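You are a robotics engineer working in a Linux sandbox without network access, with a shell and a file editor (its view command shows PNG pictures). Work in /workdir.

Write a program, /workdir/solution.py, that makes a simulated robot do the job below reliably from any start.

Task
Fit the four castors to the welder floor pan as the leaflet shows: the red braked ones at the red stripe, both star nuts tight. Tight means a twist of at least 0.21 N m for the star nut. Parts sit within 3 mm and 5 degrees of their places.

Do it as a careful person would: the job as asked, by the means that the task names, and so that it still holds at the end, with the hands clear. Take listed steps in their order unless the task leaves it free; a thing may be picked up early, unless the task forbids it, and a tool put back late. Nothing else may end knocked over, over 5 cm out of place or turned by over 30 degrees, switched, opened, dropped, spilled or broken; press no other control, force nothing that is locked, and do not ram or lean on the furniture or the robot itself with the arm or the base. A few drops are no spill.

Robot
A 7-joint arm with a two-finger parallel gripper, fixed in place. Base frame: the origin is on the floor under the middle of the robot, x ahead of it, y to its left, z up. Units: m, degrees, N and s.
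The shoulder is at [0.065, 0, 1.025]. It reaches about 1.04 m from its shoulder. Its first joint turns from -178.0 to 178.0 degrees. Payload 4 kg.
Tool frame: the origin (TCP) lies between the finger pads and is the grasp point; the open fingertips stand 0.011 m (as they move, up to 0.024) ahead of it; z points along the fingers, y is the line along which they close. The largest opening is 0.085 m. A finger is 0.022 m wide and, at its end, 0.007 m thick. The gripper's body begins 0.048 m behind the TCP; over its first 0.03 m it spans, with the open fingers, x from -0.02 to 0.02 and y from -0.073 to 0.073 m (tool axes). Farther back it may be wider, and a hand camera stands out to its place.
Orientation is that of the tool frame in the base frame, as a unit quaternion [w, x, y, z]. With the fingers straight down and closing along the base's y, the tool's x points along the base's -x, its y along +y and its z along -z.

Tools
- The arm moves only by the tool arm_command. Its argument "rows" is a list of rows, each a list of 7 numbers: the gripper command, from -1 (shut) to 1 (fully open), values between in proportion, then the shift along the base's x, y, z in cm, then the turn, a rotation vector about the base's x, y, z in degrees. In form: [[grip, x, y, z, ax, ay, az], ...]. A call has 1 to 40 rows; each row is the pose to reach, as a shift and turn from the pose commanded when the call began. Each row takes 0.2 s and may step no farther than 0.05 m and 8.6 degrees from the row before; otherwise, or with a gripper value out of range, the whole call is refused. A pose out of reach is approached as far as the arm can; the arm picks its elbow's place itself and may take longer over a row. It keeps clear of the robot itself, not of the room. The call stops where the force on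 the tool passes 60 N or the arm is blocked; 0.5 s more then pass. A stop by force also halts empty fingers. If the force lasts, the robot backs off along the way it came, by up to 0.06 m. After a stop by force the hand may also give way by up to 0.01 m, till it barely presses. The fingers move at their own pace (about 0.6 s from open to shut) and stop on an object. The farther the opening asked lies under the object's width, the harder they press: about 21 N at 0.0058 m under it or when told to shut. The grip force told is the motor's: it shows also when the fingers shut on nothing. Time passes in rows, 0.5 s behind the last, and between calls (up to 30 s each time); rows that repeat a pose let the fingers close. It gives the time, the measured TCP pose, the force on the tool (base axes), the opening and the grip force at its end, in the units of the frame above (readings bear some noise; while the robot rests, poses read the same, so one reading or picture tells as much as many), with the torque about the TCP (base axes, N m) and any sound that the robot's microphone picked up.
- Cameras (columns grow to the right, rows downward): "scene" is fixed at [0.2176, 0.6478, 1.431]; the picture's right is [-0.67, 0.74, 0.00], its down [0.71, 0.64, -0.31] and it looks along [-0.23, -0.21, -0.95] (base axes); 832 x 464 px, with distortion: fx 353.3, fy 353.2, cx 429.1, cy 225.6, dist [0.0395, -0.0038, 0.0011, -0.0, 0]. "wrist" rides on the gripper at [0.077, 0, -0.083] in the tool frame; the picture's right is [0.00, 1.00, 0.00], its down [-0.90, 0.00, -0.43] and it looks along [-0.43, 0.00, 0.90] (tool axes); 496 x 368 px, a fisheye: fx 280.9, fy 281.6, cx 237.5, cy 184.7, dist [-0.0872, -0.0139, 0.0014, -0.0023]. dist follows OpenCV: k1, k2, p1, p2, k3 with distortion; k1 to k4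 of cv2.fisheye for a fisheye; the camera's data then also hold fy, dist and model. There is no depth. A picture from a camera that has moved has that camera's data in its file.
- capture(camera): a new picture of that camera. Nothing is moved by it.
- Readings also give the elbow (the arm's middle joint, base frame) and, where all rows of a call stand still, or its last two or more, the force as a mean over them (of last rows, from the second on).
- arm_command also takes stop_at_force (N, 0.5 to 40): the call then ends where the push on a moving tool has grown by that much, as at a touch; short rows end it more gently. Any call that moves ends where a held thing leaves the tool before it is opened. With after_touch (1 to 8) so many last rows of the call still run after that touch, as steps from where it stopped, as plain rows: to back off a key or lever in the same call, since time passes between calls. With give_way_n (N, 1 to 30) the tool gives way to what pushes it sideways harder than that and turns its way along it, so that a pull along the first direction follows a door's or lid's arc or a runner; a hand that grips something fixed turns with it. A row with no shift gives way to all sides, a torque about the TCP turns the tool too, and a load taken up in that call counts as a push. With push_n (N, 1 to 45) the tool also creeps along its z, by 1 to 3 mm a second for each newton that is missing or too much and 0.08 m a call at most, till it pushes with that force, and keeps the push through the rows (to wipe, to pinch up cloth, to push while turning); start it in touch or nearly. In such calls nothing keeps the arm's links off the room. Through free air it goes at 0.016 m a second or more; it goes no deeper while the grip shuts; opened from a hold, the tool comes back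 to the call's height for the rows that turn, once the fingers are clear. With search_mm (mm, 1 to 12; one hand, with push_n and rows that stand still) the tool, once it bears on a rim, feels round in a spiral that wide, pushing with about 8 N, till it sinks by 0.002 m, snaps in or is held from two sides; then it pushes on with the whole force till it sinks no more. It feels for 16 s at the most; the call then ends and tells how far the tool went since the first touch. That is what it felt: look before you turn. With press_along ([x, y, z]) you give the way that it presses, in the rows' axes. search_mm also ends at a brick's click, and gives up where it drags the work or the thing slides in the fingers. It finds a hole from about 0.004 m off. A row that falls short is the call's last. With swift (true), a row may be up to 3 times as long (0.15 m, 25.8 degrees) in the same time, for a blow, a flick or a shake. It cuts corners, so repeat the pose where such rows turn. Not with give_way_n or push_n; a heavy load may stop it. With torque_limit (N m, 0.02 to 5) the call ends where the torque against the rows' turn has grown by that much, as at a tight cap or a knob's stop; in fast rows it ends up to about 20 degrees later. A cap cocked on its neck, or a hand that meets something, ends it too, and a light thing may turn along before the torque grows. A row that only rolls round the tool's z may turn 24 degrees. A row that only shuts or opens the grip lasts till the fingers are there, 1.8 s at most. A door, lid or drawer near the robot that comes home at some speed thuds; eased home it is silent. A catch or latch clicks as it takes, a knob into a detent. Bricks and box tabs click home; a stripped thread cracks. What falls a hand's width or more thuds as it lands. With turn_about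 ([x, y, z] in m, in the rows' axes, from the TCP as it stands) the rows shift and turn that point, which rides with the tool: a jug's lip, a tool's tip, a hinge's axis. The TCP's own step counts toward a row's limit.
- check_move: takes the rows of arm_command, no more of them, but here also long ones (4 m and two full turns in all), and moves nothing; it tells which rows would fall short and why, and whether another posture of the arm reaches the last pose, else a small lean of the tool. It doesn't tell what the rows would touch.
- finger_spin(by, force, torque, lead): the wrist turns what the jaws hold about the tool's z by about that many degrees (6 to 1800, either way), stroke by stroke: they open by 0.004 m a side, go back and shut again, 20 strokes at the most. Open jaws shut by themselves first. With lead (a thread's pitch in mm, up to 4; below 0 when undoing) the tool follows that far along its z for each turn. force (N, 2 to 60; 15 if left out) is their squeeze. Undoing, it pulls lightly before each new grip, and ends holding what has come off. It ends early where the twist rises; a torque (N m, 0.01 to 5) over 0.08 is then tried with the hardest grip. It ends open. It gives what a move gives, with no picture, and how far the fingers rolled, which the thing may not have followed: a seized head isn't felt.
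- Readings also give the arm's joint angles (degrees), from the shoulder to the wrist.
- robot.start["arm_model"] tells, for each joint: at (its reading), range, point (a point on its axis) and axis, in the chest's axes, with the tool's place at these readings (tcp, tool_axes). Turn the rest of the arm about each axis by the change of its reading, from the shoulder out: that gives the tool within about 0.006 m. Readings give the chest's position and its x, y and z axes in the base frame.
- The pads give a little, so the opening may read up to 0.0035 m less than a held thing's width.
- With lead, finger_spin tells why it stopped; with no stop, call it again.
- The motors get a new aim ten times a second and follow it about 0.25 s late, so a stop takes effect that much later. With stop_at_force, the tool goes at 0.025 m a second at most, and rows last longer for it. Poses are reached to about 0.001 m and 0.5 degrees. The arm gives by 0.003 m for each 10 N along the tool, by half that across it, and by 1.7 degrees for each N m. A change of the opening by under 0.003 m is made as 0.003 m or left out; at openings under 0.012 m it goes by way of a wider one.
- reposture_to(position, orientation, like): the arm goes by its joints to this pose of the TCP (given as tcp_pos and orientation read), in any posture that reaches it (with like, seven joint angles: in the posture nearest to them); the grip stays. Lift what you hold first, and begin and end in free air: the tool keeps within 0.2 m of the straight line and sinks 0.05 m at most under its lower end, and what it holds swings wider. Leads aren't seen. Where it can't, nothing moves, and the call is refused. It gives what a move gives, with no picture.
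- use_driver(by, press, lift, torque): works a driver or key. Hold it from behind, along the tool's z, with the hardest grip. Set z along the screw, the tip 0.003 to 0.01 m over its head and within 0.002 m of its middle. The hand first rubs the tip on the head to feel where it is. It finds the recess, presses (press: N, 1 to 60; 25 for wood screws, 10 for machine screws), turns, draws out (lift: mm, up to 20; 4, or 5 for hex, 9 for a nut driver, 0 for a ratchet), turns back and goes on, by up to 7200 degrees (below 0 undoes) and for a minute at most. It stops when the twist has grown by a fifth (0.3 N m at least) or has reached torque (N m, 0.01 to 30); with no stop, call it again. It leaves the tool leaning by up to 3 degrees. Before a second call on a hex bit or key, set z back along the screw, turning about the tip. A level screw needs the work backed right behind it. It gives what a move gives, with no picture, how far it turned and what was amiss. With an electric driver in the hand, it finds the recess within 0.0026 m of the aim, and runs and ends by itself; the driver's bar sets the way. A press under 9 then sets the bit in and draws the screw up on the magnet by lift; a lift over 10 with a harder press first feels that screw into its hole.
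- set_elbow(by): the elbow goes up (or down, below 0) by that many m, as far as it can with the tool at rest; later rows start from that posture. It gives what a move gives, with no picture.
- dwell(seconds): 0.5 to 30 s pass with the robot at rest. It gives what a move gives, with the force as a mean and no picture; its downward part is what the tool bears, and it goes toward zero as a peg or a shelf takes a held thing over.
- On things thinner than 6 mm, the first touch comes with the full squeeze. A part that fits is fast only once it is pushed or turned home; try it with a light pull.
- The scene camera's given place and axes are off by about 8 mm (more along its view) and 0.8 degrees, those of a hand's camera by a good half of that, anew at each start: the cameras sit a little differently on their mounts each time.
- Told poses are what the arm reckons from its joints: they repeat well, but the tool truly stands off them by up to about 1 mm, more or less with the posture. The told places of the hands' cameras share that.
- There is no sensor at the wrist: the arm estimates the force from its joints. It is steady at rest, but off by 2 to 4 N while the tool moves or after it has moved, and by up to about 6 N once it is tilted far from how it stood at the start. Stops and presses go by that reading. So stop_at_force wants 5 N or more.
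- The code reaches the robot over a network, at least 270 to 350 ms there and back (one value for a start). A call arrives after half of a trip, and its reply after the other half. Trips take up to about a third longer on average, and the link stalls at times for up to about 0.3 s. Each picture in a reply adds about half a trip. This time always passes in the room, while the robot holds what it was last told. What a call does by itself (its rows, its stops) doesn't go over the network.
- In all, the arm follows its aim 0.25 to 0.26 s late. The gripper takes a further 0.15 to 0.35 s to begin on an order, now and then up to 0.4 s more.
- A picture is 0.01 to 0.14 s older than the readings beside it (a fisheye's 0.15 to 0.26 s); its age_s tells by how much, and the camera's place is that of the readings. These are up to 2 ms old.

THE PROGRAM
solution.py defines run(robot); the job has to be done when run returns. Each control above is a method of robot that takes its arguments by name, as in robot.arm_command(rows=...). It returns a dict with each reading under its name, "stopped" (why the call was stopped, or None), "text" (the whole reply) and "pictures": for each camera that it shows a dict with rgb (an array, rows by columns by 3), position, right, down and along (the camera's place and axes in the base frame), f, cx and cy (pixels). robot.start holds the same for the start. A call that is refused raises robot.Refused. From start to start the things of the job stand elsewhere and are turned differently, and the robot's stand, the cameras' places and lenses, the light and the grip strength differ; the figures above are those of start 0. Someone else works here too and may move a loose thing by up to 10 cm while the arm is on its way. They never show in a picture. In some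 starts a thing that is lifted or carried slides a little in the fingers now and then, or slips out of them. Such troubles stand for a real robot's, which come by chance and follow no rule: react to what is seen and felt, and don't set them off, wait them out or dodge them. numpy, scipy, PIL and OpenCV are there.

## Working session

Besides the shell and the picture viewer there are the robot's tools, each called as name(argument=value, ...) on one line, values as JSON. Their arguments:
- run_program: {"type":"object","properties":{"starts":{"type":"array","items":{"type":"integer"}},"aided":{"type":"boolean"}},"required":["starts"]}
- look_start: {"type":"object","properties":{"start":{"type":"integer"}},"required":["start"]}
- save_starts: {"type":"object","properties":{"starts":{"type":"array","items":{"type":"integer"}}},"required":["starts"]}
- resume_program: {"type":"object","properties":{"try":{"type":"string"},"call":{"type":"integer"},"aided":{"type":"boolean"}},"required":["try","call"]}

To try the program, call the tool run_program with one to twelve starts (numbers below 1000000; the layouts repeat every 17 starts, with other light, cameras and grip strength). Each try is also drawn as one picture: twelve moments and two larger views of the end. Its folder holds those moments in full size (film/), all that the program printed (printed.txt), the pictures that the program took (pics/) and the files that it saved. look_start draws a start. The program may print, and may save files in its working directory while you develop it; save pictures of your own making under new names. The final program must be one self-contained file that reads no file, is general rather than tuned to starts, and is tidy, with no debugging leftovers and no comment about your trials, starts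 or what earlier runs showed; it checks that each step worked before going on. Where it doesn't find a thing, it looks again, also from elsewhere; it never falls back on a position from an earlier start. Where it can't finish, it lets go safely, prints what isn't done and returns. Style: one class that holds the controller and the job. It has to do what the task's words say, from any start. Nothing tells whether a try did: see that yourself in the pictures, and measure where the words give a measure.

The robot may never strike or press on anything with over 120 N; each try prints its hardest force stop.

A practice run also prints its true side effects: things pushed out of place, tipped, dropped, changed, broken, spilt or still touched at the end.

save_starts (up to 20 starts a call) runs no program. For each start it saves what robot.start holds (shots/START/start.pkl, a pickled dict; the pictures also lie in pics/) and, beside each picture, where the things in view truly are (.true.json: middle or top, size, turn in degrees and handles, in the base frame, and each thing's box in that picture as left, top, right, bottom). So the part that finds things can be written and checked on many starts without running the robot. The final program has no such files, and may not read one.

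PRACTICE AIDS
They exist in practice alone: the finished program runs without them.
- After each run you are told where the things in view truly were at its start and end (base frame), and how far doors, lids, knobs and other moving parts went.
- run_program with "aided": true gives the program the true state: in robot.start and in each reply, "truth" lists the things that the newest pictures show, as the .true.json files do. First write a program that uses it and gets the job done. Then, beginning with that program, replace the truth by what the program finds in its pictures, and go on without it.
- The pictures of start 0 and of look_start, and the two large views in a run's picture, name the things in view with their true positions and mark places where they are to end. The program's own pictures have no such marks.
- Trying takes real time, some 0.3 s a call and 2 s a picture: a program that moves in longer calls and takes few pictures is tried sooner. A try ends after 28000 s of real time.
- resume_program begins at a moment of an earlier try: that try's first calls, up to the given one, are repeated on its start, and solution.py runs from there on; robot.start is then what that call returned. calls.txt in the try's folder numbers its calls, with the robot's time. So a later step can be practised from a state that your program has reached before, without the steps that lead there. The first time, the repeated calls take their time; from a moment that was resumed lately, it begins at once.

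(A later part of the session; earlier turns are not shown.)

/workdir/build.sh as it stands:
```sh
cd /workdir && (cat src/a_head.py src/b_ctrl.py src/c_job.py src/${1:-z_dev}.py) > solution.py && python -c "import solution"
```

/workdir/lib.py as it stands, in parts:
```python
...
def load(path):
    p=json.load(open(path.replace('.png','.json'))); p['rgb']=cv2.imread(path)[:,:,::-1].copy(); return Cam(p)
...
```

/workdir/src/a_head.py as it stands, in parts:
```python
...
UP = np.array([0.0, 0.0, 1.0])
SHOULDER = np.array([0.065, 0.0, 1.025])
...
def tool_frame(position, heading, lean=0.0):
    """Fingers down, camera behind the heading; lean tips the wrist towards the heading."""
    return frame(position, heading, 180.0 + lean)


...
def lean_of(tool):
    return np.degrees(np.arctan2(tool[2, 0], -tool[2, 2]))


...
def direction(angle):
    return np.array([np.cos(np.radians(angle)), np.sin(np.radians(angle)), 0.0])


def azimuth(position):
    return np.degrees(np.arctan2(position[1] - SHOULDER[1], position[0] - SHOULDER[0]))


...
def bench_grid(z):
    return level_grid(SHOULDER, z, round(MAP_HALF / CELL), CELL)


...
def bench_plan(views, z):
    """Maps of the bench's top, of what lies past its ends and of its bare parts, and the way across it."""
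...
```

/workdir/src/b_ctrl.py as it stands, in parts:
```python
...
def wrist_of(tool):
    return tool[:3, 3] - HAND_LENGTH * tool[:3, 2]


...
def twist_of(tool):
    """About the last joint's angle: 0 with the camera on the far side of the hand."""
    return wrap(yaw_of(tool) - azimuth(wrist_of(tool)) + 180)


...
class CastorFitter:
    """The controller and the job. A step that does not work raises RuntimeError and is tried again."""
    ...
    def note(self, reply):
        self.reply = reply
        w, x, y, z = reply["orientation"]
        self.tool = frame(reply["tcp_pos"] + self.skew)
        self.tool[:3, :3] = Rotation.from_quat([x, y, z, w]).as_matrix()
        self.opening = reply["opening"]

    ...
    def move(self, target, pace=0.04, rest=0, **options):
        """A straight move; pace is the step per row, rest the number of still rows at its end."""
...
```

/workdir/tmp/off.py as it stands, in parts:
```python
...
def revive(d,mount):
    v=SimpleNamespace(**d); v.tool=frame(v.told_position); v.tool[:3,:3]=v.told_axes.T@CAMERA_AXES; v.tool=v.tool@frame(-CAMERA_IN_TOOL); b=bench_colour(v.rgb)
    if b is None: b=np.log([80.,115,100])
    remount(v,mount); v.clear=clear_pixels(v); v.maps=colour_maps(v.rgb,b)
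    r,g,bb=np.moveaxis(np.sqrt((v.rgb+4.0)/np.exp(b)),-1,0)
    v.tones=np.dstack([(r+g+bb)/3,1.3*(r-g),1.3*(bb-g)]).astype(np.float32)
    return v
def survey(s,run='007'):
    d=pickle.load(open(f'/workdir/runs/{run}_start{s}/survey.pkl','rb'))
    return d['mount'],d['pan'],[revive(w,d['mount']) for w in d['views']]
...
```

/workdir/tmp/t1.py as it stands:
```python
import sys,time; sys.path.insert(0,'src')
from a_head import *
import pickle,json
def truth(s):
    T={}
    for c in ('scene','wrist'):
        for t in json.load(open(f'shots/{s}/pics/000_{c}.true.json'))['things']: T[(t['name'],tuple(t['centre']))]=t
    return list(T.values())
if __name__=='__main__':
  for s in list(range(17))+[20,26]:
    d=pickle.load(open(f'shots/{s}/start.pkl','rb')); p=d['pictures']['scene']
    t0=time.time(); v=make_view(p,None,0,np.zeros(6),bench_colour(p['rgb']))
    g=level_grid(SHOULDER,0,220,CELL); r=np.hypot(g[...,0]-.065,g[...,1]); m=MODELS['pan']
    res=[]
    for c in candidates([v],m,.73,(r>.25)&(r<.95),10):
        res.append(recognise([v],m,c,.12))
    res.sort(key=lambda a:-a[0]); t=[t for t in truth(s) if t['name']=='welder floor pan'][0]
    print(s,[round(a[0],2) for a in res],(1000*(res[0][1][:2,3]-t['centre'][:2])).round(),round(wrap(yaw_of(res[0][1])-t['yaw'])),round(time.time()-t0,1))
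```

```bash
cd /workdir && for s in 13 14 15 16 17 21; do echo --- $s; grep -v "^  [0-9]" runs/014_start$s/log.txt | grep -v "cost\|down: " | cut -c1-330; done
```

```text
--- 13
posts [0.65, 0.43]
stock 0 [('braked', 0.76), ('braked', 0.75), ('plain ', 0.74), ('plain ', 0.68), ('clamp ', 0.77), ('clamp ', 0.68), ('washer', 0.72), ('star n', 0.68), ('star n', 0.59), ('washer', 0.65), ('washer', 0.43)]
  stop: 179 stopped in row 15: the arm was blocked (upper arm on something outside); the commanded pose is now the measure
SETBACK 179 the arm did not get through (stopped in row 15: the arm was blocked (upper arm on something outside); the commanded pose is now the measured one)
posts [0.67, 0.3]
stock 17 [('plain ', 0.77), ('plain ', 0.67), ('clamp ', 0.73), ('clamp ', 0.61), ('washer', 0.78), ('star n', 0.69), ('star n', 0.63), ('washer', 0.67)]
SETBACK 537 no washer was found
posts [0.17, 0.25]
stock 61 [('washer', 0.67), ('star n', 0.64), ('star n', 0.63)]
SETBACK 564 no washer was found
posts [0.15, 0.3]
stock 62 [('washer', 0.71), ('star n', 0.71), ('star n', 0.66)]
SETBACK 591 no washer was found
posts [0.14, 0.47]
stock 63 [('washer', 0.69), ('star n', 0.71), ('star n', 0.66), ('washer', 0.47)]
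sweep 98 lean 0
-0.00 0.03 0.02   80 t753 pan pan sc 0.428 sh 0.93 n 111 d [-0.3 -0.6  0.4] -0.0 err [ 0.4 -1.8  1.2]
0.10 0.05 0.06 0.04   81 t790 pan pan sc 0.421 sh 0.98 n 110 d [-0.5  0.1 -0.1] -0.0 err [-0.  -1.7  1.1]
-0.01 -0.00 -0.02 -0.04   82 t828 pan pan sc 0.428 sh 0.99 n 116 d [ 0.3 -0.1  0.3] 0.1 err [ 0.2 -1.8  1.4]
-0.02 -0.02 0.02 -0.01   83 t865 pan pan sc 0.427 sh 0.96 n 111 d [0.2 0.  0.1] -0.0 err [ 0.4 -1.8  1.5]
0.06 0.05 0.03 0.06   84 t903 pan pan sc 0.427 sh 0.98 n 116 d [ 0.1 -0.2  0. ] -0.0 err [ 0.5 -1.9  1.6]
0.04 -0.03 0.01 0.15   85 t940 pan pan sc 0.427 sh 0.98 n 116 d [ 0.   0.2 -0.2] 0.0 err [ 0.5 -1.7  1.3]
0.06 0.24 0.03 0.18   86 t976 pan pan sc 0.426 sh 0.99 n 115 d [ 0.1 -0.1 -0. ] -0.0 err [ 0.6 -1.8  1.3]
-0.02 0.09 0.35 0.01   87 t1011 pan pan sc 0.493 sh 0.97 n 130 d [ 0.4 -0.2  0.1] 0.0 err [ 1.  -2.   1.4]
0.16 0.23 0.03 0.09   88 t1046 pan pan sc 0.529 sh 1.00 n 150 d [ 0.1 -0.2  0.1] -0.0 err [ 1.1 -2.1  1.5]
SETBACK 1046 the star nut does not get tight
posts [0.17, 0.23]
stock 89 [('washer', 0.8), ('star n', 0.65)]
sweep 98 lean 0
0.31 0.30 TURNED 175 [0.   0.31 0.3 ]
sweep 105 lean 0
-0.05 -0.05 -0.12   100 t1189 pan pan sc 0.706 sh 0.99 n 256 d [-0.2 -0.6  0. ] 0.0 err [ 0.4 -2.2  1.4]
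0.05 0.04 0.02 0.12   101 t1228 pan pan sc 0.696 sh 1.00 n 254 d [ 0.1 -0.2 -0.2] -0.0 err [ 0.5 -2.4  1.2]
0.07 0.18 0.09 0.03   102 t1266 pan pan sc 0.637 sh 1.00 n 251 d [0.8 0.2 0.1] -0.1 err [ 0.3 -2.1  1.3]
0.08 0.11 0.07 0.01   103 t1305 pan pan sc 0.698 sh 1.00 n 255 d [ 0.1 -0.2 -0. ] -0.1 err [ 0.4 -2.3  1.2]
0.02 0.03 0.00 -0.02   104 t1345 pan pan sc 0.681 sh 1.00 n 251 d [ 3.6 -1.6 -0.2] -0.6 err [-0.  -1.9  1.1]
0.03 0.09 -0.06 0.16   105 t1385 pan pan sc 0.684 sh 1.00 n 253 d [ 2.7 -2.7  0.2] -0.2 err [-0.3 -1.7  1.2]
0.00 0.20 0.31 0.05   106 t1423 pan pan sc 0.694 sh 1.00 n 256 d [ 0.3 -0.2 -0.1] 0.0 err [ 0.  -1.9  1.2]
0.27 TURNED 2870 [0.16 0.   0.2  0.31 0.05 0.27]
DONE
--- 14
posts [0.57, 0.54]
stock 0 [('braked', 0.73), ('braked', 0.69), ('plain ', 0.64), ('plain ', 0.63), ('clamp ', 0.71), ('clamp ', 0.65), ('washer', 0.78), ('star n', 0.59), ('star n', 0.49), ('washer', 0.57), ('washer', 0.54)]
sweep 52 lean 0
0.04 -0.06 0.02   73 t575 pan pan sc 0.691 sh 0.95 n 242 d [-0.2 -0.1 -0. ] 0.0 err [1.2 0.4 0. ]
0.03 0.08 -0.01 0.06   74 t602 pan pan sc 0.696 sh 0.95 n 242 d [-0.1 -0.2 -0.1] -0.0 err [ 1.1  0.2 -0.1]
0.01 -0.01 0.02 -0.07   75 t629 pan pan sc 0.705 sh 0.96 n 244 d [-0.   0.1  0.1] -0.0 err [ 1.1  0.3 -0. ]
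0.00 0.02 -0.04 0.05   76 t657 pan pan sc 0.707 sh 0.96 n 247 d [-0.   0.1 -0.1] 0.0 err [ 1.   0.4 -0.1]
0.00 0.00 0.07 -0.00   77 t684 pan pan sc 0.711 sh 0.93 n 238 d [ 0.  -0.1  0.1] 0.0 err [ 1.1  0.3 -0. ]
0.01 -0.01 -0.01 -0.01   78 t711 pan pan sc 0.708 sh 0.93 n 239 d [ 0.   0.1 -0. ] -0.0 err [ 1.1  0.4 -0. ]
0.07 -0.06 0.01 -0.00   79 t740 pan pan sc 0.710 sh 0.98 n 250 d [ 0.1 -0.1  0.2] 0.0 err [1.2 0.3 0.1]
0.03 -0.01 0.00 0.00   80 t768 pan pan sc 0.699 sh 0.95 n 241 d [ 0.   0.  -0.2] -0.0 err [ 1.2  0.3 -0. ]
0.01 0.03 0.02 -0.00   81 t796 pan pan sc 0.702 sh 0.95 n 242 d [ 0.   0.3 -0.2] -0.0 err [ 1.3  0.6 -0.2]
-0.02 -0.00 -0.01 -0.11   82 t823 pan pan sc 0.720 sh 0.95 n 244 d [0.2 0.2 0.2] 0.0 err [1.4 0.8 0. ]
0.01 0.04 0.55 0.52   83 t850 pan pan sc 0.675 sh 0.93 n 240 d [ 0.1  0.1 -0.1] -0.0 err [ 1.5  0.9 -0.1]
TURNED 2248 [-0.01 -0.11  0.01  0.04  0.55  0.52]
sweep 45 lean 0
-0.00 0.00 -0.02   94 t932 pan pan sc 0.415 sh 0.88 n 106 d [ 0.2  0.2 -0.1] -0.0 err [1.7 0.9 0.7]
-0.00 -0.05 -0.05 0.03   95 t957 pan pan sc 0.411 sh 0.89 n 102 d [ 0.2  0.1 -0.2] 0.0 err [0.9 1.  0.5]
-0.03 0.02 0.04 0.01   96 t982 pan pan sc 0.408 sh 0.91 n 106 d [0.1 0.2 0.1] -0.0 err [1.1 0.2 0.6]
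0.01 0.00 0.01 0.00   97 t1008 pan pan sc 0.415 sh 0.87 n 103 d [-0.2 -0.2 -0.1] -0.0 err [0.8 1.  0.5]
0.02 0.06 0.04 -0.01   98 t1033 pan pan sc 0.416 sh 0.89 n 108 d [0.3 0.4 0.1] 0.0 err [1.1 0.4 0.6]
0.00 0.00 0.01 0.02   99 t1060 pan pan sc 0.421 sh 0.90 n 110 d [0. 0. 0.] -0.0 err [1.1 0.5 0.7]
0.03 -0.02 0.04 0.01   100 t1086 pan pan sc 0.416 sh 0.93 n 112 d [ 0.2  0.1 -0.4] -0.0 err [1.4 0.6 0.3]
0.01 0.02 -0.03 -0.05   101 t1112 pan pan sc 0.416 sh 0.89 n 105 d [0.5 0.2 0.4] 0.1 err [1.9 0.8 0.6]
-0.00 -0.02 -0.00 0.03   102 t1138 pan pan sc 0.412 sh 0.87 n 101 d [-0.1  0.3 -0. ] -0.1 err [0.8 1.1 0.6]
-0.00 -0.02 -0.03 -0.02   103 t1165 pan pan sc 0.418 sh 0.88 n 105 d [ 0.4  0.  -0.1] 0.0 err [1.2 0.1 0.5]
-0.02 -0.02 0.02 -0.00   104 t1190 pan pan sc 0.416 sh 0.91 n 109 d [ 0.1  0.2 -0. ] -0.0 err [1.3 0.3 0.4]
-0.02 -0.03 0.02 -0.03   105 t1216 pan pan sc 0.418 sh 0.88 n 106 d [-0.3  0.1  0.2] -0.0 err [1.1 0.4 0.6]
0.07 0.49 0.49 TURNED 2230 [-0.03  0.02 -0.03  0.07  0.49  0.49]
DONE
--- 15
posts [0.67, 0.65]
stock 0 [('braked', 0.8), ('braked', 0.71), ('plain ', 0.76), ('plain ', 0.68), ('clamp ', 0.8), ('clamp ', 0.79), ('washer', 0.81), ('star n', 0.69), ('star n', 0.63), ('washer', 0.67), ('washer', 0.65)]
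SETBACK 593 the fingers missed the star nut
posts [0.24, 0.15]
stock 72 [('washer', 0.8), ('star n', 0.68), ('star n', 0.6)]
sweep 98 lean 0
0.07 0.06 -0.00   81 t707 pan pan sc 0.421 sh 0.97 n 115 d [ 0.3 -0.4 -0.2] 0.0 err [0.8 2.  1.4]
0.09 0.19 0.03 0.01   82 t744 pan pan sc 0.470 sh 0.98 n 126 d [-0.2  0.1  0.1] 0.1 err [0.6 2.  1.5]
-0.03 0.12 0.00 -0.03   83 t780 pan pan sc 0.422 sh 0.98 n 117 d [ 0.2 -0.  -0.1] 0.0 err [0.9 2.  1.5]
0.01 0.01 0.07 0.07   84 t817 pan pan sc 0.417 sh 0.97 n 116 d [ 0.1  0.2 -0. ] 0.0 err [1.  2.2 1.4]
0.01 -0.03 0.09 0.02   85 t855 pan pan sc 0.418 sh 0.96 n 113 d [ 0.3 -0.4 -0.1] -0.0 err [0.3 1.8 1.4]
-0.03 -0.04 0.05 0.23   86 t892 pan pan sc 0.419 sh 0.99 n 118 d [0.1 0.2 0. ] 0.0 err [0.4 2.  1.4]
0.50 0.24 TURNED 2398 [-0.03 -0.04  0.05  0.23  0.5   0.24]
sweep 98 lean 0
0.00 0.02 0.09   97 t992 pan pan sc 0.697 sh 0.99 n 254 d [ 0.3 -0.1 -0.3] -0.1 err [0.8 1.9 0.9]
-0.08 0.14 0.06 -0.30   98 t1029 pan pan sc 0.702 sh 1.00 n 261 d [ 0.6 -0.2  0.2] -0.1 err [0.3 1.7 1.1]
0.02 0.22 0.11 0.00   99 t1063 pan pan sc 0.669 sh 0.99 n 252 d [-0.   0.1 -0. ] 0.0 err [0.3 1.8 1.1]
0.09 0.00 0.09 -0.00   100 t1101 pan pan sc 0.724 sh 1.00 n 257 d [ 0.2 -0.2 -0. ] -0.1 err [0.5 1.7 1.1]
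-0.01 -0.16 -0.03 0.10   101 t1138 pan pan sc 0.716 sh 0.99 n 253 d [ 0.5 -0.  -0.2] -0.1 err [1.  1.6 0.9]
0.11 -0.03 -0.18 0.33   102 t1176 pan pan sc 0.732 sh 0.99 n 257 d [0.1 0.1 0.2] -0.1 err [0.1 1.8 1.1]
0.49 TURNED 2280 [ 0.1   0.11 -0.03 -0.18  0.33  0.49]
DONE
--- 16
posts [0.49, 0.42]
stock 0 [('braked', 0.71), ('braked', 0.71), ('plain ', 0.62), ('plain ', 0.56), ('clamp ', 0.73), ('clamp ', 0.72), ('washer', 0.75), ('star n', 0.56), ('star n', 0.55), ('washer', 0.49), ('washer', 0.42)]
SETBACK 244 the plain castor is not where it was
posts [0.61, 0.56]
stock 26 [('plain ', 0.64), ('clamp ', 0.74), ('clamp ', 0.62), ('washer', 0.79), ('star n', 0.61), ('star n', 0.61), ('washer', 0.61), ('washer', 0.56)]
sweep 45 lean 0
-0.01 0.03 -0.07   75 t652 pan pan sc 0.706 sh 0.91 n 232 d [ 0.1 -0.1 -0.2] 0.0 err [-0.2  1.  -0.1]
0.03 0.01 -0.00 0.00   76 t678 pan pan sc 0.716 sh 0.90 n 234 d [-0.1 -0.1 -0.1] -0.0 err [-0.3  0.9 -0.2]
-0.00 0.01 0.02 -0.01   77 t705 pan pan sc 0.713 sh 0.94 n 242 d [ 0.1 -0.   0.1] -0.0 err [-0.1  0.8 -0.1]
-0.01 0.01 0.01 -0.01   78 t731 pan pan sc 0.715 sh 0.93 n 241 d [-0.  -0.1 -0. ] 0.0 err [-0.2  0.7 -0.1]
0.02 0.00 0.07 0.02   79 t757 pan pan sc 0.726 sh 0.95 n 245 d [-0.1  0.1  0. ] -0.0 err [-0.2  0.9 -0.1]
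0.01 -0.06 -0.00 0.01   80 t783 pan pan sc 0.719 sh 0.94 n 244 d [ 0.1 -0.4 -0. ] 0.0 err [-0.2  0.5 -0.1]
0.01 -0.01 0.00 -0.00   81 t810 pan pan sc 0.729 sh 0.92 n 237 d [-0.2  0.2  0.2] -0.0 err [-0.3  0.7  0.1]
0.02 -0.01 0.01 -0.02   82 t836 pan pan sc 0.723 sh 0.91 n 235 d [ 0.2 -0.1 -0.1] 0.0 err [-0.2  0.6  0. ]
-0.01 -0.01 -0.00 -0.02   83 t862 pan pan sc 0.722 sh 0.94 n 242 d [-0.5 -0.2  0.1] -0.0 err [0.3 1.4 0.1]
0.01 0.02 0.01 -0.01   84 t888 pan pan sc 0.719 sh 0.95 n 245 d [-0.2 -0.1  0. ] -0.0 err [0.1 1.2 0.1]
0.01 -0.01 -0.02 -0.02   85 t914 pan pan sc 0.713 sh 0.94 n 242 d [ 0.1 -0.2 -0.3] -0.0 err [ 0.2  1.  -0.2]
-0.02 -0.02 -0.00 0.01   86 t940 pan pan sc 0.717 sh 0.96 n 247 d [-0.3 -0.1  0.2] -0.0 err [-0.1  0.9  0. ]
0.10 0.19 0.34 0.32   87 t966 pan pan sc 0.722 sh 0.92 n 237 d [ 0.1 -0.  -0.2] -0.0 err [-0.1  0.9 -0.1]
TURNED 2275 [-0.    0.01  0.1   0.19  0.34  0.32]
sweep 45 lean 0
0.04 0.00 -0.01   98 t1055 pan pan sc 0.397 sh 0.91 n 107 d [-0.2 -0.5 -0.4] -0.1 err [-0.2  0.8  0.6]
-0.04 0.02 -0.00 -0.00   99 t1081 pan pan sc 0.393 sh 0.91 n 106 d [0.1 0.3 0.1] 0.0 err [-0.1  1.1  0.6]
-0.02 0.02 0.01 0.01   100 t1108 pan pan sc 0.394 sh 0.90 n 104 d [-0.3 -0.1 -0.4] 0.0 err [-0.4  0.9  0.2]
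-0.07 -0.03 -0.01 -0.00   101 t1134 pan pan sc 0.393 sh 0.94 n 111 d [ 0.  -0.2  0.1] 0.0 err [-0.4  0.7  0.4]
0.01 0.05 -0.01 0.01   102 t1160 pan pan sc 0.399 sh 0.93 n 112 d [0.2 0.1 0. ] -0.0 err [-0.2  0.9  0.4]
-0.01 -0.01 0.04 0.03   103 t1187 pan pan sc 0.396 sh 0.91 n 106 d [0. 0. 0.] -0.0 err [-0.1  0.9  0.4]
0.02 -0.00 -0.02 0.00   104 t1213 pan pan sc 0.393 sh 0.96 n 108 d [-0.3  0.1  0.1] -0.0 err [-0.4  1.   0.5]
-0.09 -0.01 0.02 -0.00   105 t1240 pan pan sc 0.399 sh 0.93 n 110 d [ 0.1 -0.2  0.1] 0.0 err [0.6 0.8 0.6]
-0.03 -0.05 0.02 -0.00   106 t1267 pan pan sc 0.394 sh 0.89 n 101 d [ 0.2 -0.2 -0.2] -0.0 err [-0.2  0.6  0.4]
0.00 -0.02 -0.02 0.01   107 t1293 pan pan sc 0.390 sh 0.93 n 106 d [-0.1  0.1 -0.1] -0.0 err [0.7 0.7 0.3]
0.03 0.03 -0.03 -0.03   108 t1320 pan pan sc 0.395 sh 0.95 n 108 d [-0.1 -0.1  0.1] 0.0 err [0.6 0.6 0.5]
-0.18 -0.01 -0.01 0.00   109 t1348 pan pan sc 0.392 sh 0.87 n 100 d [-0.  0.  0.] -0.0 err [0.6 0.6 0.5]
0.12 0.25 0.24 TURNED 2220 [-0.01 -0.01  0.    0.12  0.25  0.24]
DONE
--- 17
posts [0.52, 0.45]
stock 0 [('braked', 0.74), ('braked', 0.74), ('plain ', 0.69), ('plain ', 0.66), ('clamp ', 0.7), ('clamp ', 0.63), ('washer', 0.77), ('star n', 0.63), ('star n', 0.62), ('washer', 0.52), ('washer', 0.45)]
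SEARCHED braked castor 2.9 None
  stop: 423 stopped in row 5: it sank and bears again, or is held from two sides; the commanded pose is now the measured o
SEARCHED clamp bar -2.7 stopped in row 5: it sank and bears again, or is held from two sides; the commanded pose is now the measured one
sweep 90 lean 0
-0.06 -0.03 -0.02   80 t664 pan pan sc 0.696 sh 0.86 n 227 d [ 0.1 -0.3 -0.4] -0.0 err [-0.8 -1.2  0.9]
-0.01 0.09 -0.01 0.06   81 t700 pan pan sc 0.702 sh 0.92 n 242 d [-0.  -0.   0.1] 0.0 err [ 0.2 -1.2  1. ]
-0.01 -0.02 0.02 -0.01   82 t735 pan pan sc 0.699 sh 0.95 n 246 d [-0.   0.  -0.2] -0.0 err [ 0.2 -1.2  0.8]
0.11 0.13 0.00 0.04   83 t770 pan pan sc 0.698 sh 0.90 n 237 d [ 0.2 -0.4 -0.1] 0.0 err [-0.6 -1.6  0.8]
-0.01 -0.03 -0.01 -0.12   84 t804 pan pan sc 0.702 sh 0.92 n 239 d [-0.2  0.4  0.2] 0.0 err [-0.8 -1.1  0.9]
-0.01 -0.01 -0.05 0.00   85 t840 pan pan sc 0.678 sh 0.91 n 235 d [ 0.4 -0.1 -0.2] -0.1 err [-0.3 -1.3  0.8]
0.08 0.39 0.32 TURNED 2290 [-0.01 -0.05  0.    0.08  0.39  0.32]
sweep 90 lean 0
0.04 0.12 0.14   96 t949 pan pan sc 0.431 sh 0.87 n 98 d [-0.1 -0.4  0.3] -0.0 err [-0.3 -1.   1.3]
0.02 0.02 0.02 -0.02   97 t983 pan pan sc 0.445 sh 0.90 n 103 d [-0.   0.1  0.5] 0.0 err [-0.3 -0.9  1.8]
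0.14 -0.07 0.02 -0.00   98 t1018 pan pan sc 0.516 sh 0.88 n 137 d [ 0.2 -0.5 -0.2] -0.0 err [-0.1 -1.4  1.6]
0.06 0.06 -0.02 0.00   99 t1053 pan pan sc 0.442 sh 0.87 n 100 d [0.2 0.3 0.1] 0.0 err [ 0.1 -1.1  1.6]
-0.01 -0.01 0.10 -0.01   100 t1088 pan pan sc 0.441 sh 0.96 n 112 d [ 0.1  0.1 -0. ] 0.1 err [ 0.1 -1.   1.6]
0.04 -0.02 -0.03 -0.00   101 t1124 pan pan sc 0.432 sh 0.91 n 102 d [ 0.  -0.2  0. ] -0.0 err [ 0.1 -1.2  1.6]
0.07 0.24 0.27 0.39   102 t1159 pan pan sc 0.442 sh 0.94 n 110 d [-0.1  0.1 -0.1] -0.0 err [-0.  -1.1  1.5]
TURNED 2350 [-0.03 -0.    0.07  0.24  0.27  0.39]
DONE
--- 21
posts [0.55, 0.63]
stock 0 [('braked', 0.77), ('braked', 0.71), ('plain ', 0.74), ('plain ', 0.72), ('clamp ', 0.76), ('clamp ', 0.75), ('washer', 0.79), ('star n', 0.7), ('star n', 0.66), ('washer', 0.63), ('washer', 0.55)]
SETBACK 238 the plain castor is not where it was
posts [0.54, 0.47]
stock 26 [('plain ', 0.66), ('clamp ', 0.77), ('clamp ', 0.72), ('washer', 0.66), ('star n', 0.71), ('star n', 0.7), ('washer', 0.54), ('washer', 0.47)]
SEARCHED plain castor -0.6 None
sweep 60 lean 0
0.02 -0.17 0.02   75 t631 pan pan sc 0.727 sh 1.00 n 262 d [-0.1 -0.4  0.2] -0.0 err [-1.6 -0.8  1.4]
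0.15 0.04 -0.10 0.11   76 t658 pan pan sc 0.675 sh 1.00 n 262 d [ 0.4 -0.5 -0.1] -0.0 err [-1.2 -1.2  1.3]
-0.08 -0.01 0.03 0.13   77 t686 pan pan sc 0.719 sh 1.00 n 263 d [ 0.4 -0.1 -0.1] -0.0 err [-0.8 -1.4  1.2]
0.02 -0.02 0.01 -0.16   78 t713 pan pan sc 0.725 sh 1.00 n 261 d [ 0.4 -0.3  0.3] -0.0 err [-1.4 -0.7  1.5]
0.10 0.06 -0.04 -0.16   79 t742 pan pan sc 0.714 sh 1.00 n 261 d [ 0.4 -0.5 -0.2] -0.0 err [-1.  -1.1  1.3]
0.02 -0.06 0.10 -0.07   80 t770 pan pan sc 0.716 sh 1.00 n 263 d [ 0.4 -0.5  0. ] -0.0 err [-1.6 -1.6  1.3]
0.05 -0.04 0.01 -0.04   81 t799 pan pan sc 0.722 sh 1.00 n 263 d [ 0.2 -0.2 -0.1] -0.0 err [-1.5 -0.8  1.2]
0.04 -0.09 0.09 -0.10   82 t827 pan pan sc 0.718 sh 1.00 n 262 d [ 0.4 -0.1 -0. ] -0.0 err [-1.1 -0.9  1.2]
0.13 -0.03 0.03 0.14   83 t855 pan pan sc 0.657 sh 1.00 n 246 d [0.7 0.1 0.4] -0.0 err [-1.4 -0.8  1.6]
0.12 0.02 0.19 0.43   84 t881 pan pan sc 0.714 sh 1.00 n 260 d [-0.3 -0.4 -0.3] -0.0 err [-1.8 -1.2  1.3]
0.31 TURNED 2270 [0.14 0.12 0.02 0.19 0.43 0.31]
sweep 90 lean 0
-0.05 0.13 0.08   95 t969 pan pan sc 0.468 sh 0.99 n 120 d [ 0.1 -0.5  0.4] 0.1 err [-1.3 -0.9  1.6]
0.04 0.05 -0.04 0.06   96 t1004 pan pan sc 0.482 sh 1.00 n 126 d [ 0.3 -0.3 -0. ] 0.1 err [-1.  -1.2  1.5]
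0.01 0.04 0.03 0.03   97 t1040 pan pan sc 0.472 sh 0.99 n 127 d [ 3.  -0.5 -0.1] 0.5 err [-1.  -0.7  1.4]
0.04 0.05 0.02 0.07   98 t1077 pan pan sc 0.439 sh 1.00 n 131 d [ 3.8 -2.9  0.1] 0.2 err [-1.3 -0.6  1.5]
-0.09 0.04 -0.06 0.09   99 t1112 pan pan sc 0.469 sh 0.98 n 118 d [ 0.4 -0.1 -0.3] 0.0 err [-0.8 -0.7  1.2]
-0.05 -0.18 -0.01 -0.05   100 t1148 pan pan sc 0.468 sh 1.00 n 124 d [ 0.1 -0.1  0.4] 0.0 err [-0.7 -0.8  1.6]
0.13 0.17 0.34 0.24   101 t1183 pan pan sc 0.464 sh 0.99 n 121 d [-0.2 -0.3 -0.2] -0.0 err [-0.8 -1.1  1.4]
TURNED 2370 [-0.01 -0.05  0.13  0.17  0.34  0.24]
DONE
```

```bash
cd /workdir && grep -B8 "stop: 179" runs/014_start13/log.txt | cut -c1-120; awk '$2>160 && $2<186' runs/014_start13/calls.txt | tr '\n' ';'; ls runs/014_start13/film; grep -B4 -A3 "SETBACK 593" runs/014_start15/log.txt | cut -c1-120; grep -B7 -A8 "SEARCHED" runs/014_start17/log.txt | grep -v " pan pan" | cut -c1-110
```

```text
  11 t149 hold braked sc 0.704 sh 0.70 n 76 d [0.1 0.2 0. ] 0.7 err [ 0.5 -1.6  0.5]
  12 t149 pan pan sc 0.881 sh 0.99 n 276 d [ 0.4 -0.2 -0.6] -0.1 err [ 1.  -1.6  1. ]
  13 t154 hold braked sc 0.862 sh 0.86 n 94 d [ 0.2 -0.1 -0.5] 0.1 err [ 0.4 -1.5 -0. ]
  14 t154 pan pan sc 0.847 sh 0.97 n 234 d [ 0.1 -0.1  0.3] -0.0 err [ 1.1 -1.7  1.3]
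braked castor down: height -0.5 end 0.0 False
  15 t170 pan pan sc 0.870 sh 0.97 n 281 d [-0.2  0.1 -0.4] 0.0 err [ 0.9 -1.6  0.8]
  16 t170 sits braked sc 0.000 sh 0.90 n 150 d [ 0.1  0.3 -0. ] 0.2 err [ 0.8 -1.3  0.8]
plain castor cost 4.0 lean 30 twists 90 -14 
  stop: 179 stopped in row 15: the arm was blocked (upper arm on something outside); the commanded pose is now the measu
75 160.9 s arm_command;76 162.2 s arm_command;77 165.1 s arm_command;78 166.5 s arm_command;79 167.5 s arm_command;80 169.6 s arm_command;81 170.0 s capture;82 171.6 s arm_command;83 173.8 s arm_command;84 178.6 s arm_command;85 179.9 s arm_command;86 181.7 s arm_command;87 184.7 s arm_command;88 185.1 s capture;00_0s.png
01_34s.png
02_100s.png
03_165s.png
04_255s.png
05_353s.png
06_486s.png
07_672s.png
08_892s.png
09_1100s.png
10_1294s.png
11_1438s.png
  69 t571 pan pan sc 0.789 sh 0.99 n 219 d [-0.1  0.1 -0.2] -0.0 err [0.5 2.4 1.6]
  70 t571 sits washer sc 0.000 sh 0.80 n 70 d [0.1 0.2 0. ] -0.0 err [1.  1.8 1.6]
star nut cost 1.2 lean 0 twists -41 22 
  71 t582 measure star n sc 0.750 sh 0.98 n 63 d [ 0.4 -0.  -0. ] -0.0 err [0.9 2.  1.5]
SETBACK 593 the fingers missed the star nut
  72 t612 pan pan sc 0.840 sh 0.97 n 279 d [-0.2  0.1 -0. ] 0.1 err [0.3 2.5 1.6]
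posts [0.24, 0.15]
stock 72 [('washer', 0.8), ('star n', 0.68), ('star n', 0.6)]
  1 t91 measure braked sc 0.788 sh 0.66 n 101 d [-0.  -0.8  0. ] -0.6 err [-0.  -0.8  1.1]
  2 t103 grasp braked sc 0.032 sh 0.54 n 25 d [-0.4  0.2  0. ] -0.4 err [-0.4 -1.6  1.1]
  3 t116 hold braked sc 0.553 sh 0.55 n 26 d [ 0.3  0.1 -0.1] 0.2 err [ 0.1 -1.2  0.7]
  5 t121 hold braked sc 0.723 sh 0.72 n 34 d [ 0.1 -0.   0.1] -0.2 err [ 0.3 -1.3  0.9]
braked castor down: height 3.5 end 0.0 True
SEARCHED braked castor 2.9 None
  7 t156 hold braked sc 0.333 sh 0.67 n 33 d [ 0.2 -0.  -2.8] 0.3 err [ 0.1 -1.9  1. ]
  9 t161 hold braked sc 0.688 sh 0.69 n 33 d [-0.   0.2  0. ] -0.2 err [-0.1 -1.2  0.7]
braked castor down: height 0.0 end 0.0 False
  12 t176 sits braked sc 0.000 sh 0.83 n 128 d [ 0.   0.3 -0. ] -0.3 err [-0.7 -1.7  1.5]
braked castor cost 4.7 lean 5 twists -69 44 staged
--
  41 t395 grasp clamp  sc 0.026 sh 0.65 n 98 d [-0.3 -0.1  0. ] -0.0 err [ 0.  -1.7  0.1]
  42 t403 hold clamp  sc 0.742 sh 0.74 n 112 d [-0.2 -0.2 -0.9] -0.0 err [-0.3 -1.8 -0.6]
  44 t408 hold clamp  sc 0.697 sh 0.70 n 106 d [-0.4 -0.5 -0.9] 0.2 err [-0.9 -2.8 -1. ]
clamp bar down: height 26.5 end 0.0 True
  stop: 423 stopped in row 5: it sank and bears again, or is held from two sides; the commanded pose is now th
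SEARCHED clamp bar -2.7 stopped in row 5: it sank and bears again, or is held from two sides; the commanded po
  47 t428 sits clamp  sc 0.000 sh 0.70 n 125 d [0.7 0.3 0. ] -0.1 err [ 0.1 -1.7  0.9]
clamp bar cost 1.6 lean 0 twists 59 -5 
  48 t439 measure clamp  sc 0.873 sh 0.57 n 101 d [ 0.7 -0.2  0. ] 0.2 err [-0.1 -1.2  0.1]
  49 t451 grasp clamp  sc 0.026 sh 0.68 n 100 d [-0.4  0.3  0. ] 0.1 err [ 0.5 -1.   0.1]
  50 t464 hold clamp  sc 0.753 sh 0.75 n 113 d [-0.3 -0.2 -0.9] 0.3 err [-1.  -1.8 -0.4]
  52 t469 hold clamp  sc 0.647 sh 0.65 n 97 d [-0.2 -0.4 -0.5] 0.3 err [-1.5 -1.7 -0.5]
```

View /workdir/runs/014_start13/film.png

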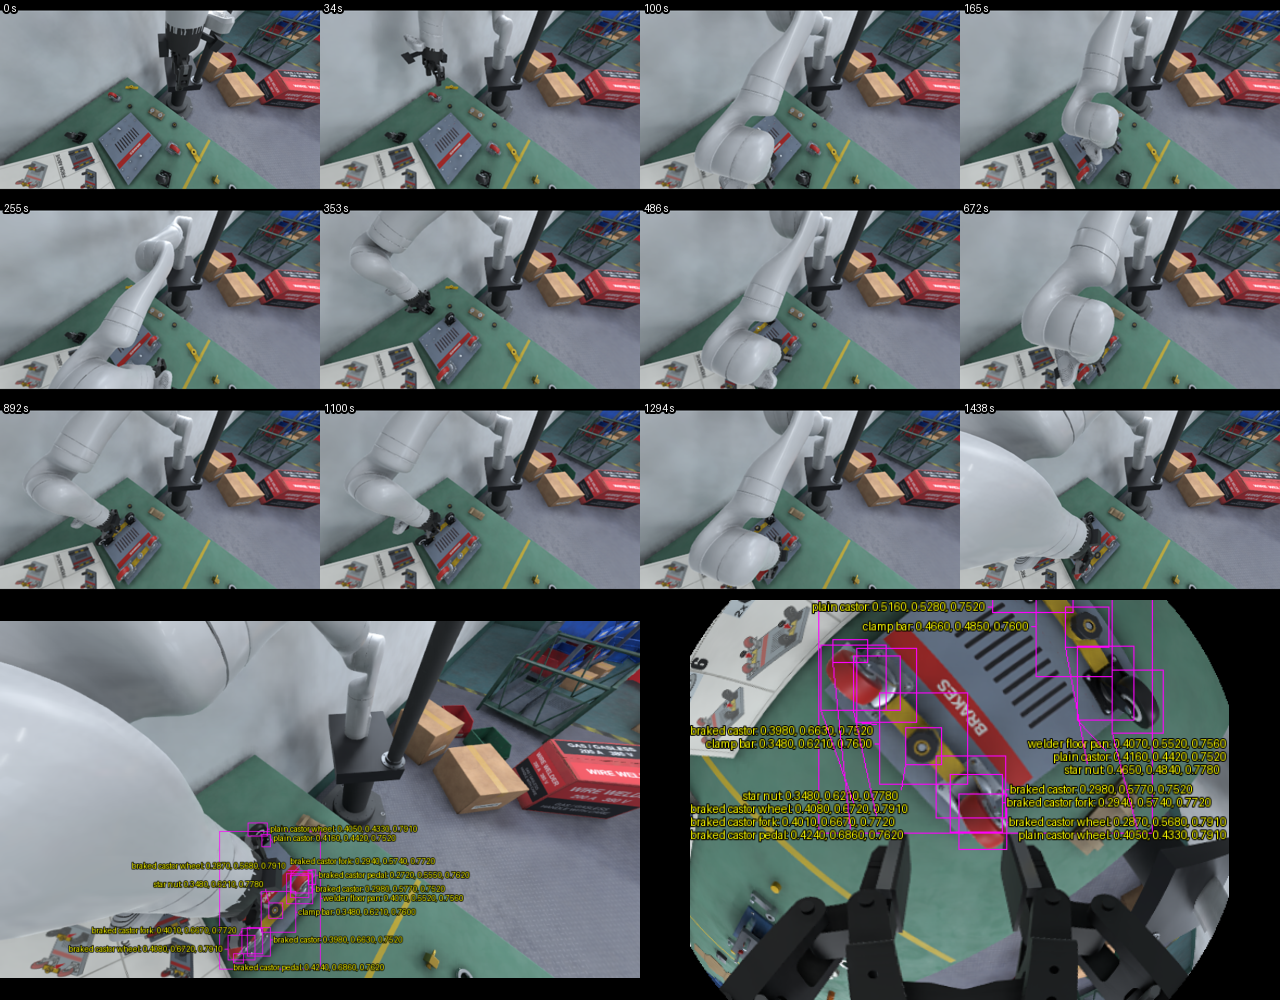

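```bash
cd /workdir && cat > tmp/t13.py <<'EOF'
from off import *
import glob
for f in sorted(glob.glob('/workdir/runs/007_start*/survey.pkl')+glob.glob('/workdir/runs/014_start*/survey.pkl')):
    d=pickle.load(open(f,'rb')); views=[revive(w,d['mount']) for w in d['views']]
    top,ends,bare,across=bench_plan(views,d['pan'][2,3]); g=bench_grid(0)-SHOULDER; al=np.cross(UP,across)
    L=(g@al)[top]; print(f.split('/')[3], 'across %.0f'%np.degrees(np.arctan2(across[1],across[0])), 'ends %.2f %.2f'%(L.min(),L.max()), 'edge %.2f'%(g@across)[top].min(), 'pan %.2f %.2f'%((d['pan'][:3,3]-SHOULDER)@al,(d['pan'][:3,3]-SHOULDER)@across))
EOF
python tmp/t13.py; cat > src/z_exp.py <<'EOF'


def run(robot):
    f = CastorFitter(robot)
    def show(tag):
        e = np.array(f.reply["elbow"]) - SHOULDER
        print(tag, "side %.2f z %.2f" % (e @ direction(azimuth(wrist_of(f.tool)) + 90), e[2]), np.round(f.reply["joint angles"]).astype(int))
    for r in (0.35, 0.5, 0.62):
        p = SHOULDER + r * direction(60); p[2] = 0.9
        f.move(tool_frame(p, 60 - 180)); f.note(robot.set_elbow(by=0.3)); show("r %.2f" % r)
        for step, n in ((7.5, 6), (-7.5, 6), (22.5, 2), (-22.5, 2)):
            f.note(robot.arm_command(rows=[[1, 0, 0, 0, 0, 0, step * k] for k in range(1, n + 1)])); show(" turn %s" % step)
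        f.move(tool_frame(p, 60 - 180 + 45)); show(" move")
        f.note(robot.set_elbow(by=0.3)); show(" raised")
        f.move(tool_frame(p, 60 - 180 + 90)); show(" move")
        f.note(robot.set_elbow(by=0.3)); show(" raised")
        f.move(tool_frame(p, 60 - 180 + 90, 30)); show(" lean")
        f.note(robot.set_elbow(by=0.3)); show(" raised")
        f.move(tool_frame(p, 60 - 180 + 45, 0)); f.note(robot.set_elbow(by=0.3))
EOF
sh build.sh z_exp
```

```text
007_start0 across 44 ends -0.23 0.79 edge 0.34 pan 0.17 0.62
007_start1 across 45 ends -0.23 0.81 edge 0.29 pan 0.19 0.53
007_start10 across 45 ends -0.29 0.74 edge 0.34 pan 0.12 0.60
007_start11 across 45 ends -0.29 0.77 edge 0.29 pan 0.16 0.57
007_start2 across 45 ends -0.24 0.77 edge 0.29 pan 0.14 0.51
007_start3 across 45 ends -0.34 0.70 edge 0.39 pan 0.09 0.71
007_start4 across 45 ends -0.33 0.71 edge 0.29 pan 0.08 0.56
007_start5 across 45 ends -0.23 0.77 edge 0.29 pan 0.18 0.59
007_start6 across 45 ends -0.28 0.74 edge 0.29 pan 0.13 0.55
007_start7 across 45 ends -0.23 0.78 edge 0.29 pan 0.15 0.63
007_start8 across 45 ends -0.28 0.76 edge 0.29 pan 0.11 0.59
007_start9 across 45 ends -0.23 0.82 edge 0.39 pan 0.19 0.68
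014_start13 across 45 ends -0.23 0.79 edge 0.34 pan 0.16 0.63
014_start14 across 45 ends -0.28 0.77 edge 0.24 pan 0.15 0.50
014_start15 across 45 ends -0.23 0.79 edge 0.34 pan 0.18 0.58
014_start16 across 45 ends -0.28 0.71 edge 0.24 pan 0.08 0.56
014_start17 across 45 ends -0.23 0.79 edge 0.34 pan 0.16 0.62
014_start19 across 45 ends -0.23 0.76 edge 0.29 pan 0.15 0.51
014_start20 across 45 ends -0.33 0.73 edge 0.39 pan 0.09 0.70
014_start21 across 45 ends -0.33 0.74 edge 0.29 pan 0.08 0.56
```

run_program(starts=[13])

```text
start 13: the program ran to its end; ended at 75 s after 43 calls; force stops 0; side effects: none; picture: runs/015_start13/film.png
truly, at the start (base frame, m): welder floor pan middle [0.399, 0.557, 0.756], turned -48.0 degrees; braked castor middle [0.519, 0.277, 0.732], turned -17.0 degrees; braked castor middle [0.188, 0.602, 0.732], turned 142.0 degrees; clamp bar middle [0.083, 0.63, 0.739], turned -155.0 degrees; wide washer middle [0.236, 0.427, 0.746], turned -37.0 degrees; plain castor middle [0.234, 0.717, 0.732], turned -23.0 degrees; plain castor middle [0.669, 0.506, 0.732], turned -23.0 degrees; clamp bar middle [0.429, 0.19, 0.739], turned 81.0 degrees; wide washer middle [0.282, 0.392, 0.746], turned -37.0 degrees; star nut middle [0.158, 0.49, 0.736], turned -52.0 degrees; star nut middle [0.426, 0.344, 0.736], turned -155.0 degrees; washer rest middle [0.259, 0.409, 0.737], turned -37.0 degrees; braked castor wheel middle [0.177, 0.611, 0.771], turned to -0.0 degrees (shut 0.0, open 360.0); braked castor fork middle [0.184, 0.605, 0.752], turned to 0.0 degrees (shut 0.0, open 360.0); braked castor pedal middle [0.161, 0.623, 0.742], turned to -0.0 degrees (shut 0.0, open 24.0); plain castor wheel middle [0.247, 0.711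, 0.771], turned to -0.0 degrees (shut 0.0, open 360.0)
truly, at the end (base frame, m): welder floor pan middle [0.399, 0.557, 0.756], turned -48.0 degrees; braked castor middle [0.519, 0.277, 0.732], turned -17.0 degrees; braked castor middle [0.188, 0.602, 0.732], turned 142.0 degrees; clamp bar middle [0.083, 0.63, 0.739], turned -155.0 degrees; wide washer middle [0.236, 0.427, 0.746], turned -37.0 degrees; plain castor middle [0.234, 0.717, 0.732], turned -23.0 degrees; plain castor middle [0.669, 0.506, 0.732], turned -23.0 degrees; clamp bar middle [0.429, 0.19, 0.739], turned 81.0 degrees; wide washer middle [0.282, 0.392, 0.746], turned -37.0 degrees; star nut middle [0.158, 0.49, 0.736], turned -52.0 degrees; star nut middle [0.426, 0.344, 0.736], turned -155.0 degrees; washer rest middle [0.259, 0.409, 0.737], turned -37.0 degrees; braked castor wheel middle [0.177, 0.611, 0.771], turned to -0.0 degrees (shut 0.0, open 360.0); braked castor fork middle [0.184, 0.605, 0.752], turned to 0.0 degrees (shut 0.0, open 360.0); plain castor wheel middle [0.247, 0.711, 0.771], turned to -0.0 degrees (shut 0.0, open 360.0); plain castor fork middle [0.238, 0.715, 0.752], turned to 0.0 degrees (shut 0.0, open 360.0)
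truly, parts that move: braked castor wheel turns from 0 (shut) to 360 (open) degrees: -0 at the start, -0 to -0 on the way, -0 at the end; braked castor fork turns from 0 (shut) to 360 (open) degrees: 0 at the start, 0 to 0 on the way, 0 at the end; braked castor pedal turns from 0 (shut) to 24 (open) degrees: -0 at the start, -0 to -0 on the way, -0 at the end; plain castor wheel turns from 0 (shut) to 360 (open) degrees: -0 at the start, -0 to -0 on the way, -0 at the end; braked castor wheel turns from 0 (shut) to 360 (open) degrees: -0 at the start, -0 to -0 on the way, -0 at the end; braked castor wheel turns from 0 (shut) to 360 (open) degrees: -0 at the start, -0 to -0 on the way, -0 at the end; braked castor fork turns from 0 (shut) to 360 (open) degrees: 0 at the start, 0 to 0 on the way, 0 at the end; braked castor fork turns from 0 (shut) to 360 (open) degrees: 0 at the start, 0 to 0 on the way, 0 at the end
r 0.35 side 0.03 z 0.40 [ 73  17  17 117  -7  47   9]
 turn 7.5 side 0.01 z 0.40 [ 66  17   8 117  -3  46  49]
 turn -7.5 side 0.03 z 0.40 [ 72  17  16 117  -6  47   8]
 turn 22.5 side -0.03 z 0.40 [ 46  18 -16 116   7  47  39]
 turn -22.5 side 0.03 z 0.40 [ 74  17  18 117  -7  46   8]
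 move side 0.01 z 0.40 [ 65  17   7 116  -2  47  49]
 raised side 0.01 z 0.40 [ 65  17   7 116  -2  47  49]
 move side -0.01 z 0.40 [ 57  17  -2 116   1  46  90]
 raised side -0.01 z 0.40 [ 57  17  -2 116   1  46  90]
 lean side -0.03 z 0.38 [ 28  26 -10 114 -29  56 132]
 raised side -0.03 z 0.38 [ 28  26 -10 114 -29  56 132]
r 0.50 side 0.05 z 0.35 [ 72  35  20  88 -13  60  12]
 turn 7.5 side 0.01 z 0.35 [64 34  7 88 -5 58 50]
 turn -7.5 side 0.05 z 0.35 [ 71  34  19  89 -13  59  12]
 turn 22.5 side -0.04 z 0.35 [ 50  35 -15  87  10  59  38]
 turn -22.5 side 0.05 z 0.35 [ 72  34  20  88 -14  59  12]
 move side 0.02 z 0.35 [64 34  8 88 -4 58 50]
 raised side 0.02 z 0.35 [64 34  8 88 -4 58 50]
 move side -0.01 z 0.35 [57 34 -4 87  2 59 89]
 raised side -0.01 z 0.35 [57 34 -4 87  2 59 88]
 lean side -0.05 z 0.32 [ 33  41 -17  84 -20  65 114]
 raised side -0.01 z 0.32 [ 41  40  -3  85 -29  68 122]
r 0.62 side 0.05 z 0.26 [ 70  51  25  57 -20  76  12]
 turn 7.5 side 0.03 z 0.27 [ 65  50  14  57 -11  74  52]
 turn -7.5 side 0.05 z 0.27 [ 70  50  24  58 -19  75  11]
 turn 22.5 side -0.03 z 0.27 [ 56  50 -10  57   8  74  41]
 turn -22.5 side 0.05 z 0.27 [ 70  50  25  57 -19  75  11]
 move side 0.03 z 0.27 [ 65  50  13  57 -10  74  51]
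 raised side 0.03 z 0.27 [ 65  50  13  57 -10  74  51]
 move side 0.01 z 0.27 [61 50  4 56 -3 74 92]
 raised side 0.01 z 0.27 [61 50  4 56 -3 74 92]
 lean side -0.02 z 0.24 [ 42  55  -9  53 -23  80 108]
 raised side -0.02 z 0.24 [ 42  55  -9  53 -23  79 108]
```

```bash
cd /workdir && cat > src/z_exp.py <<'EOF'


def run(robot):
    f = CastorFitter(robot)
    e = np.array(f.reply["elbow"]) - SHOULDER
    print("side %.2f" % (e @ direction(azimuth(wrist_of(f.tool)) + 90)), e.round(2), np.round(f.reply["joint angles"]).astype(int), f.tool[:3, 3].round(3), round(twist_of(f.tool)), round(lean_of(f.tool)), f.reply["ft_force"])
    robot.capture(camera="scene")
EOF
sh build.sh z_exp
```

```text
(no output)
```

resume_program(try="014_start13", call=84)

```text
start 13: the program ran to its end; ended at 179 s after 1 calls; force stops 0; side effects: none; picture: runs/016_start13/film.png
truly, at the start (base frame, m): welder floor pan middle [0.399, 0.557, 0.756], turned -48.0 degrees; braked castor middle [0.519, 0.277, 0.732], turned -17.0 degrees; braked castor middle [0.188, 0.602, 0.732], turned 142.0 degrees; clamp bar middle [0.083, 0.63, 0.739], turned -155.0 degrees; wide washer middle [0.236, 0.427, 0.746], turned -37.0 degrees; plain castor middle [0.234, 0.717, 0.732], turned -23.0 degrees; plain castor middle [0.669, 0.506, 0.732], turned -23.0 degrees; clamp bar middle [0.429, 0.19, 0.739], turned 81.0 degrees; wide washer middle [0.282, 0.392, 0.746], turned -37.0 degrees; star nut middle [0.158, 0.49, 0.736], turned -52.0 degrees; star nut middle [0.426, 0.344, 0.736], turned -155.0 degrees; washer rest middle [0.259, 0.409, 0.737], turned -37.0 degrees; braked castor wheel middle [0.177, 0.611, 0.771], turned to -0.0 degrees (shut 0.0, open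 360.0); braked castor fork middle [0.184, 0.605, 0.752], turned to 0.0 degrees (shut 0.0, open 360.0); braked castor pedal middle [0.161, 0.623, 0.742], turned to -0.0 degrees (shut 0.0, open 24.0); plain castor wheel middle [0.247, 0.711, 0.771], turned to -0.0 degrees (shut 0.0, open 360.0)
truly, at the end (base frame, m): welder floor pan middle [0.399, 0.557, 0.756], turned -48.0 degrees; braked castor middle [0.388, 0.668, 0.752], turned 42.0 degrees; braked castor middle [0.29, 0.58, 0.752], turned -138.0 degrees; clamp bar middle [0.083, 0.63, 0.739], turned -155.0 degrees; wide washer middle [0.236, 0.427, 0.746], turned -37.0 degrees; plain castor middle [0.234, 0.717, 0.732], turned -23.0 degrees; plain castor middle [0.669, 0.506, 0.732], turned -23.0 degrees; wide washer middle [0.282, 0.392, 0.746], turned -37.0 degrees; star nut middle [0.158, 0.49, 0.736], turned -52.0 degrees; star nut middle [0.426, 0.344, 0.736], turned -155.0 degrees; washer rest middle [0.259, 0.409, 0.737], turned -37.0 degrees; braked castor wheel middle [0.28, 0.571, 0.791], turned to 0.0 degrees (shut 0.0, open 360.0); braked castor pedal middle [0.265, 0.558, 0.762], turned to -0.0 degrees (shut 0.0, open 24.0); braked castor fork middle [0.287, 0.577, 0.772], turned to -0.7 degrees (shut 0.0, open 360.0); braked castor fork middle [0.392, 0.671, 0.772], turned to -0.7 degrees (shut 0.0, open 360.0); braked castor wheel middle [0.399, 0.677, 0.791], turned to -0.1 degrees (shut 0.0, open 360.0)
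truly, parts that move: braked castor wheel turns from 0 (shut) to 360 (open) degrees: -0 at the start, -0.4 to -0 on the way, 0 at the end; braked castor fork turns from 0 (shut) to 360 (open) degrees: 0 at the start, -0.7 to 0.2 on the way, -0.7 at the end; braked castor pedal turns from 0 (shut) to 24 (open) degrees: -0 at the start, -0 to -0 on the way, -0 at the end; plain castor wheel turns from 0 (shut) to 360 (open) degrees: -0 at the start, -0 to -0 on the way, -0 at the end; plain castor fork turns from 0 (shut) to 360 (open) degrees: 0 at the start, 0 to 0 on the way, 0 at the end; braked castor wheel turns from 0 (shut) to 360 (open) degrees: -0 at the start, -0 to -0 on the way, -0 at the end; braked castor fork turns from 0 (shut) to 360 (open) degrees: 0 at the start, 0 to 0 on the way, 0 at the end; braked castor wheel turns from 0 (shut) to 360 (open) degrees: -0 at the start, -0 to -0 on the way, -0 at the end
side -0.17 [0.31 0.06 0.27] [ 11  51 -54  96  16  44  72] [0.321 0.436 0.865] 90 28 [-0.7, 0.1, 1.4]
```

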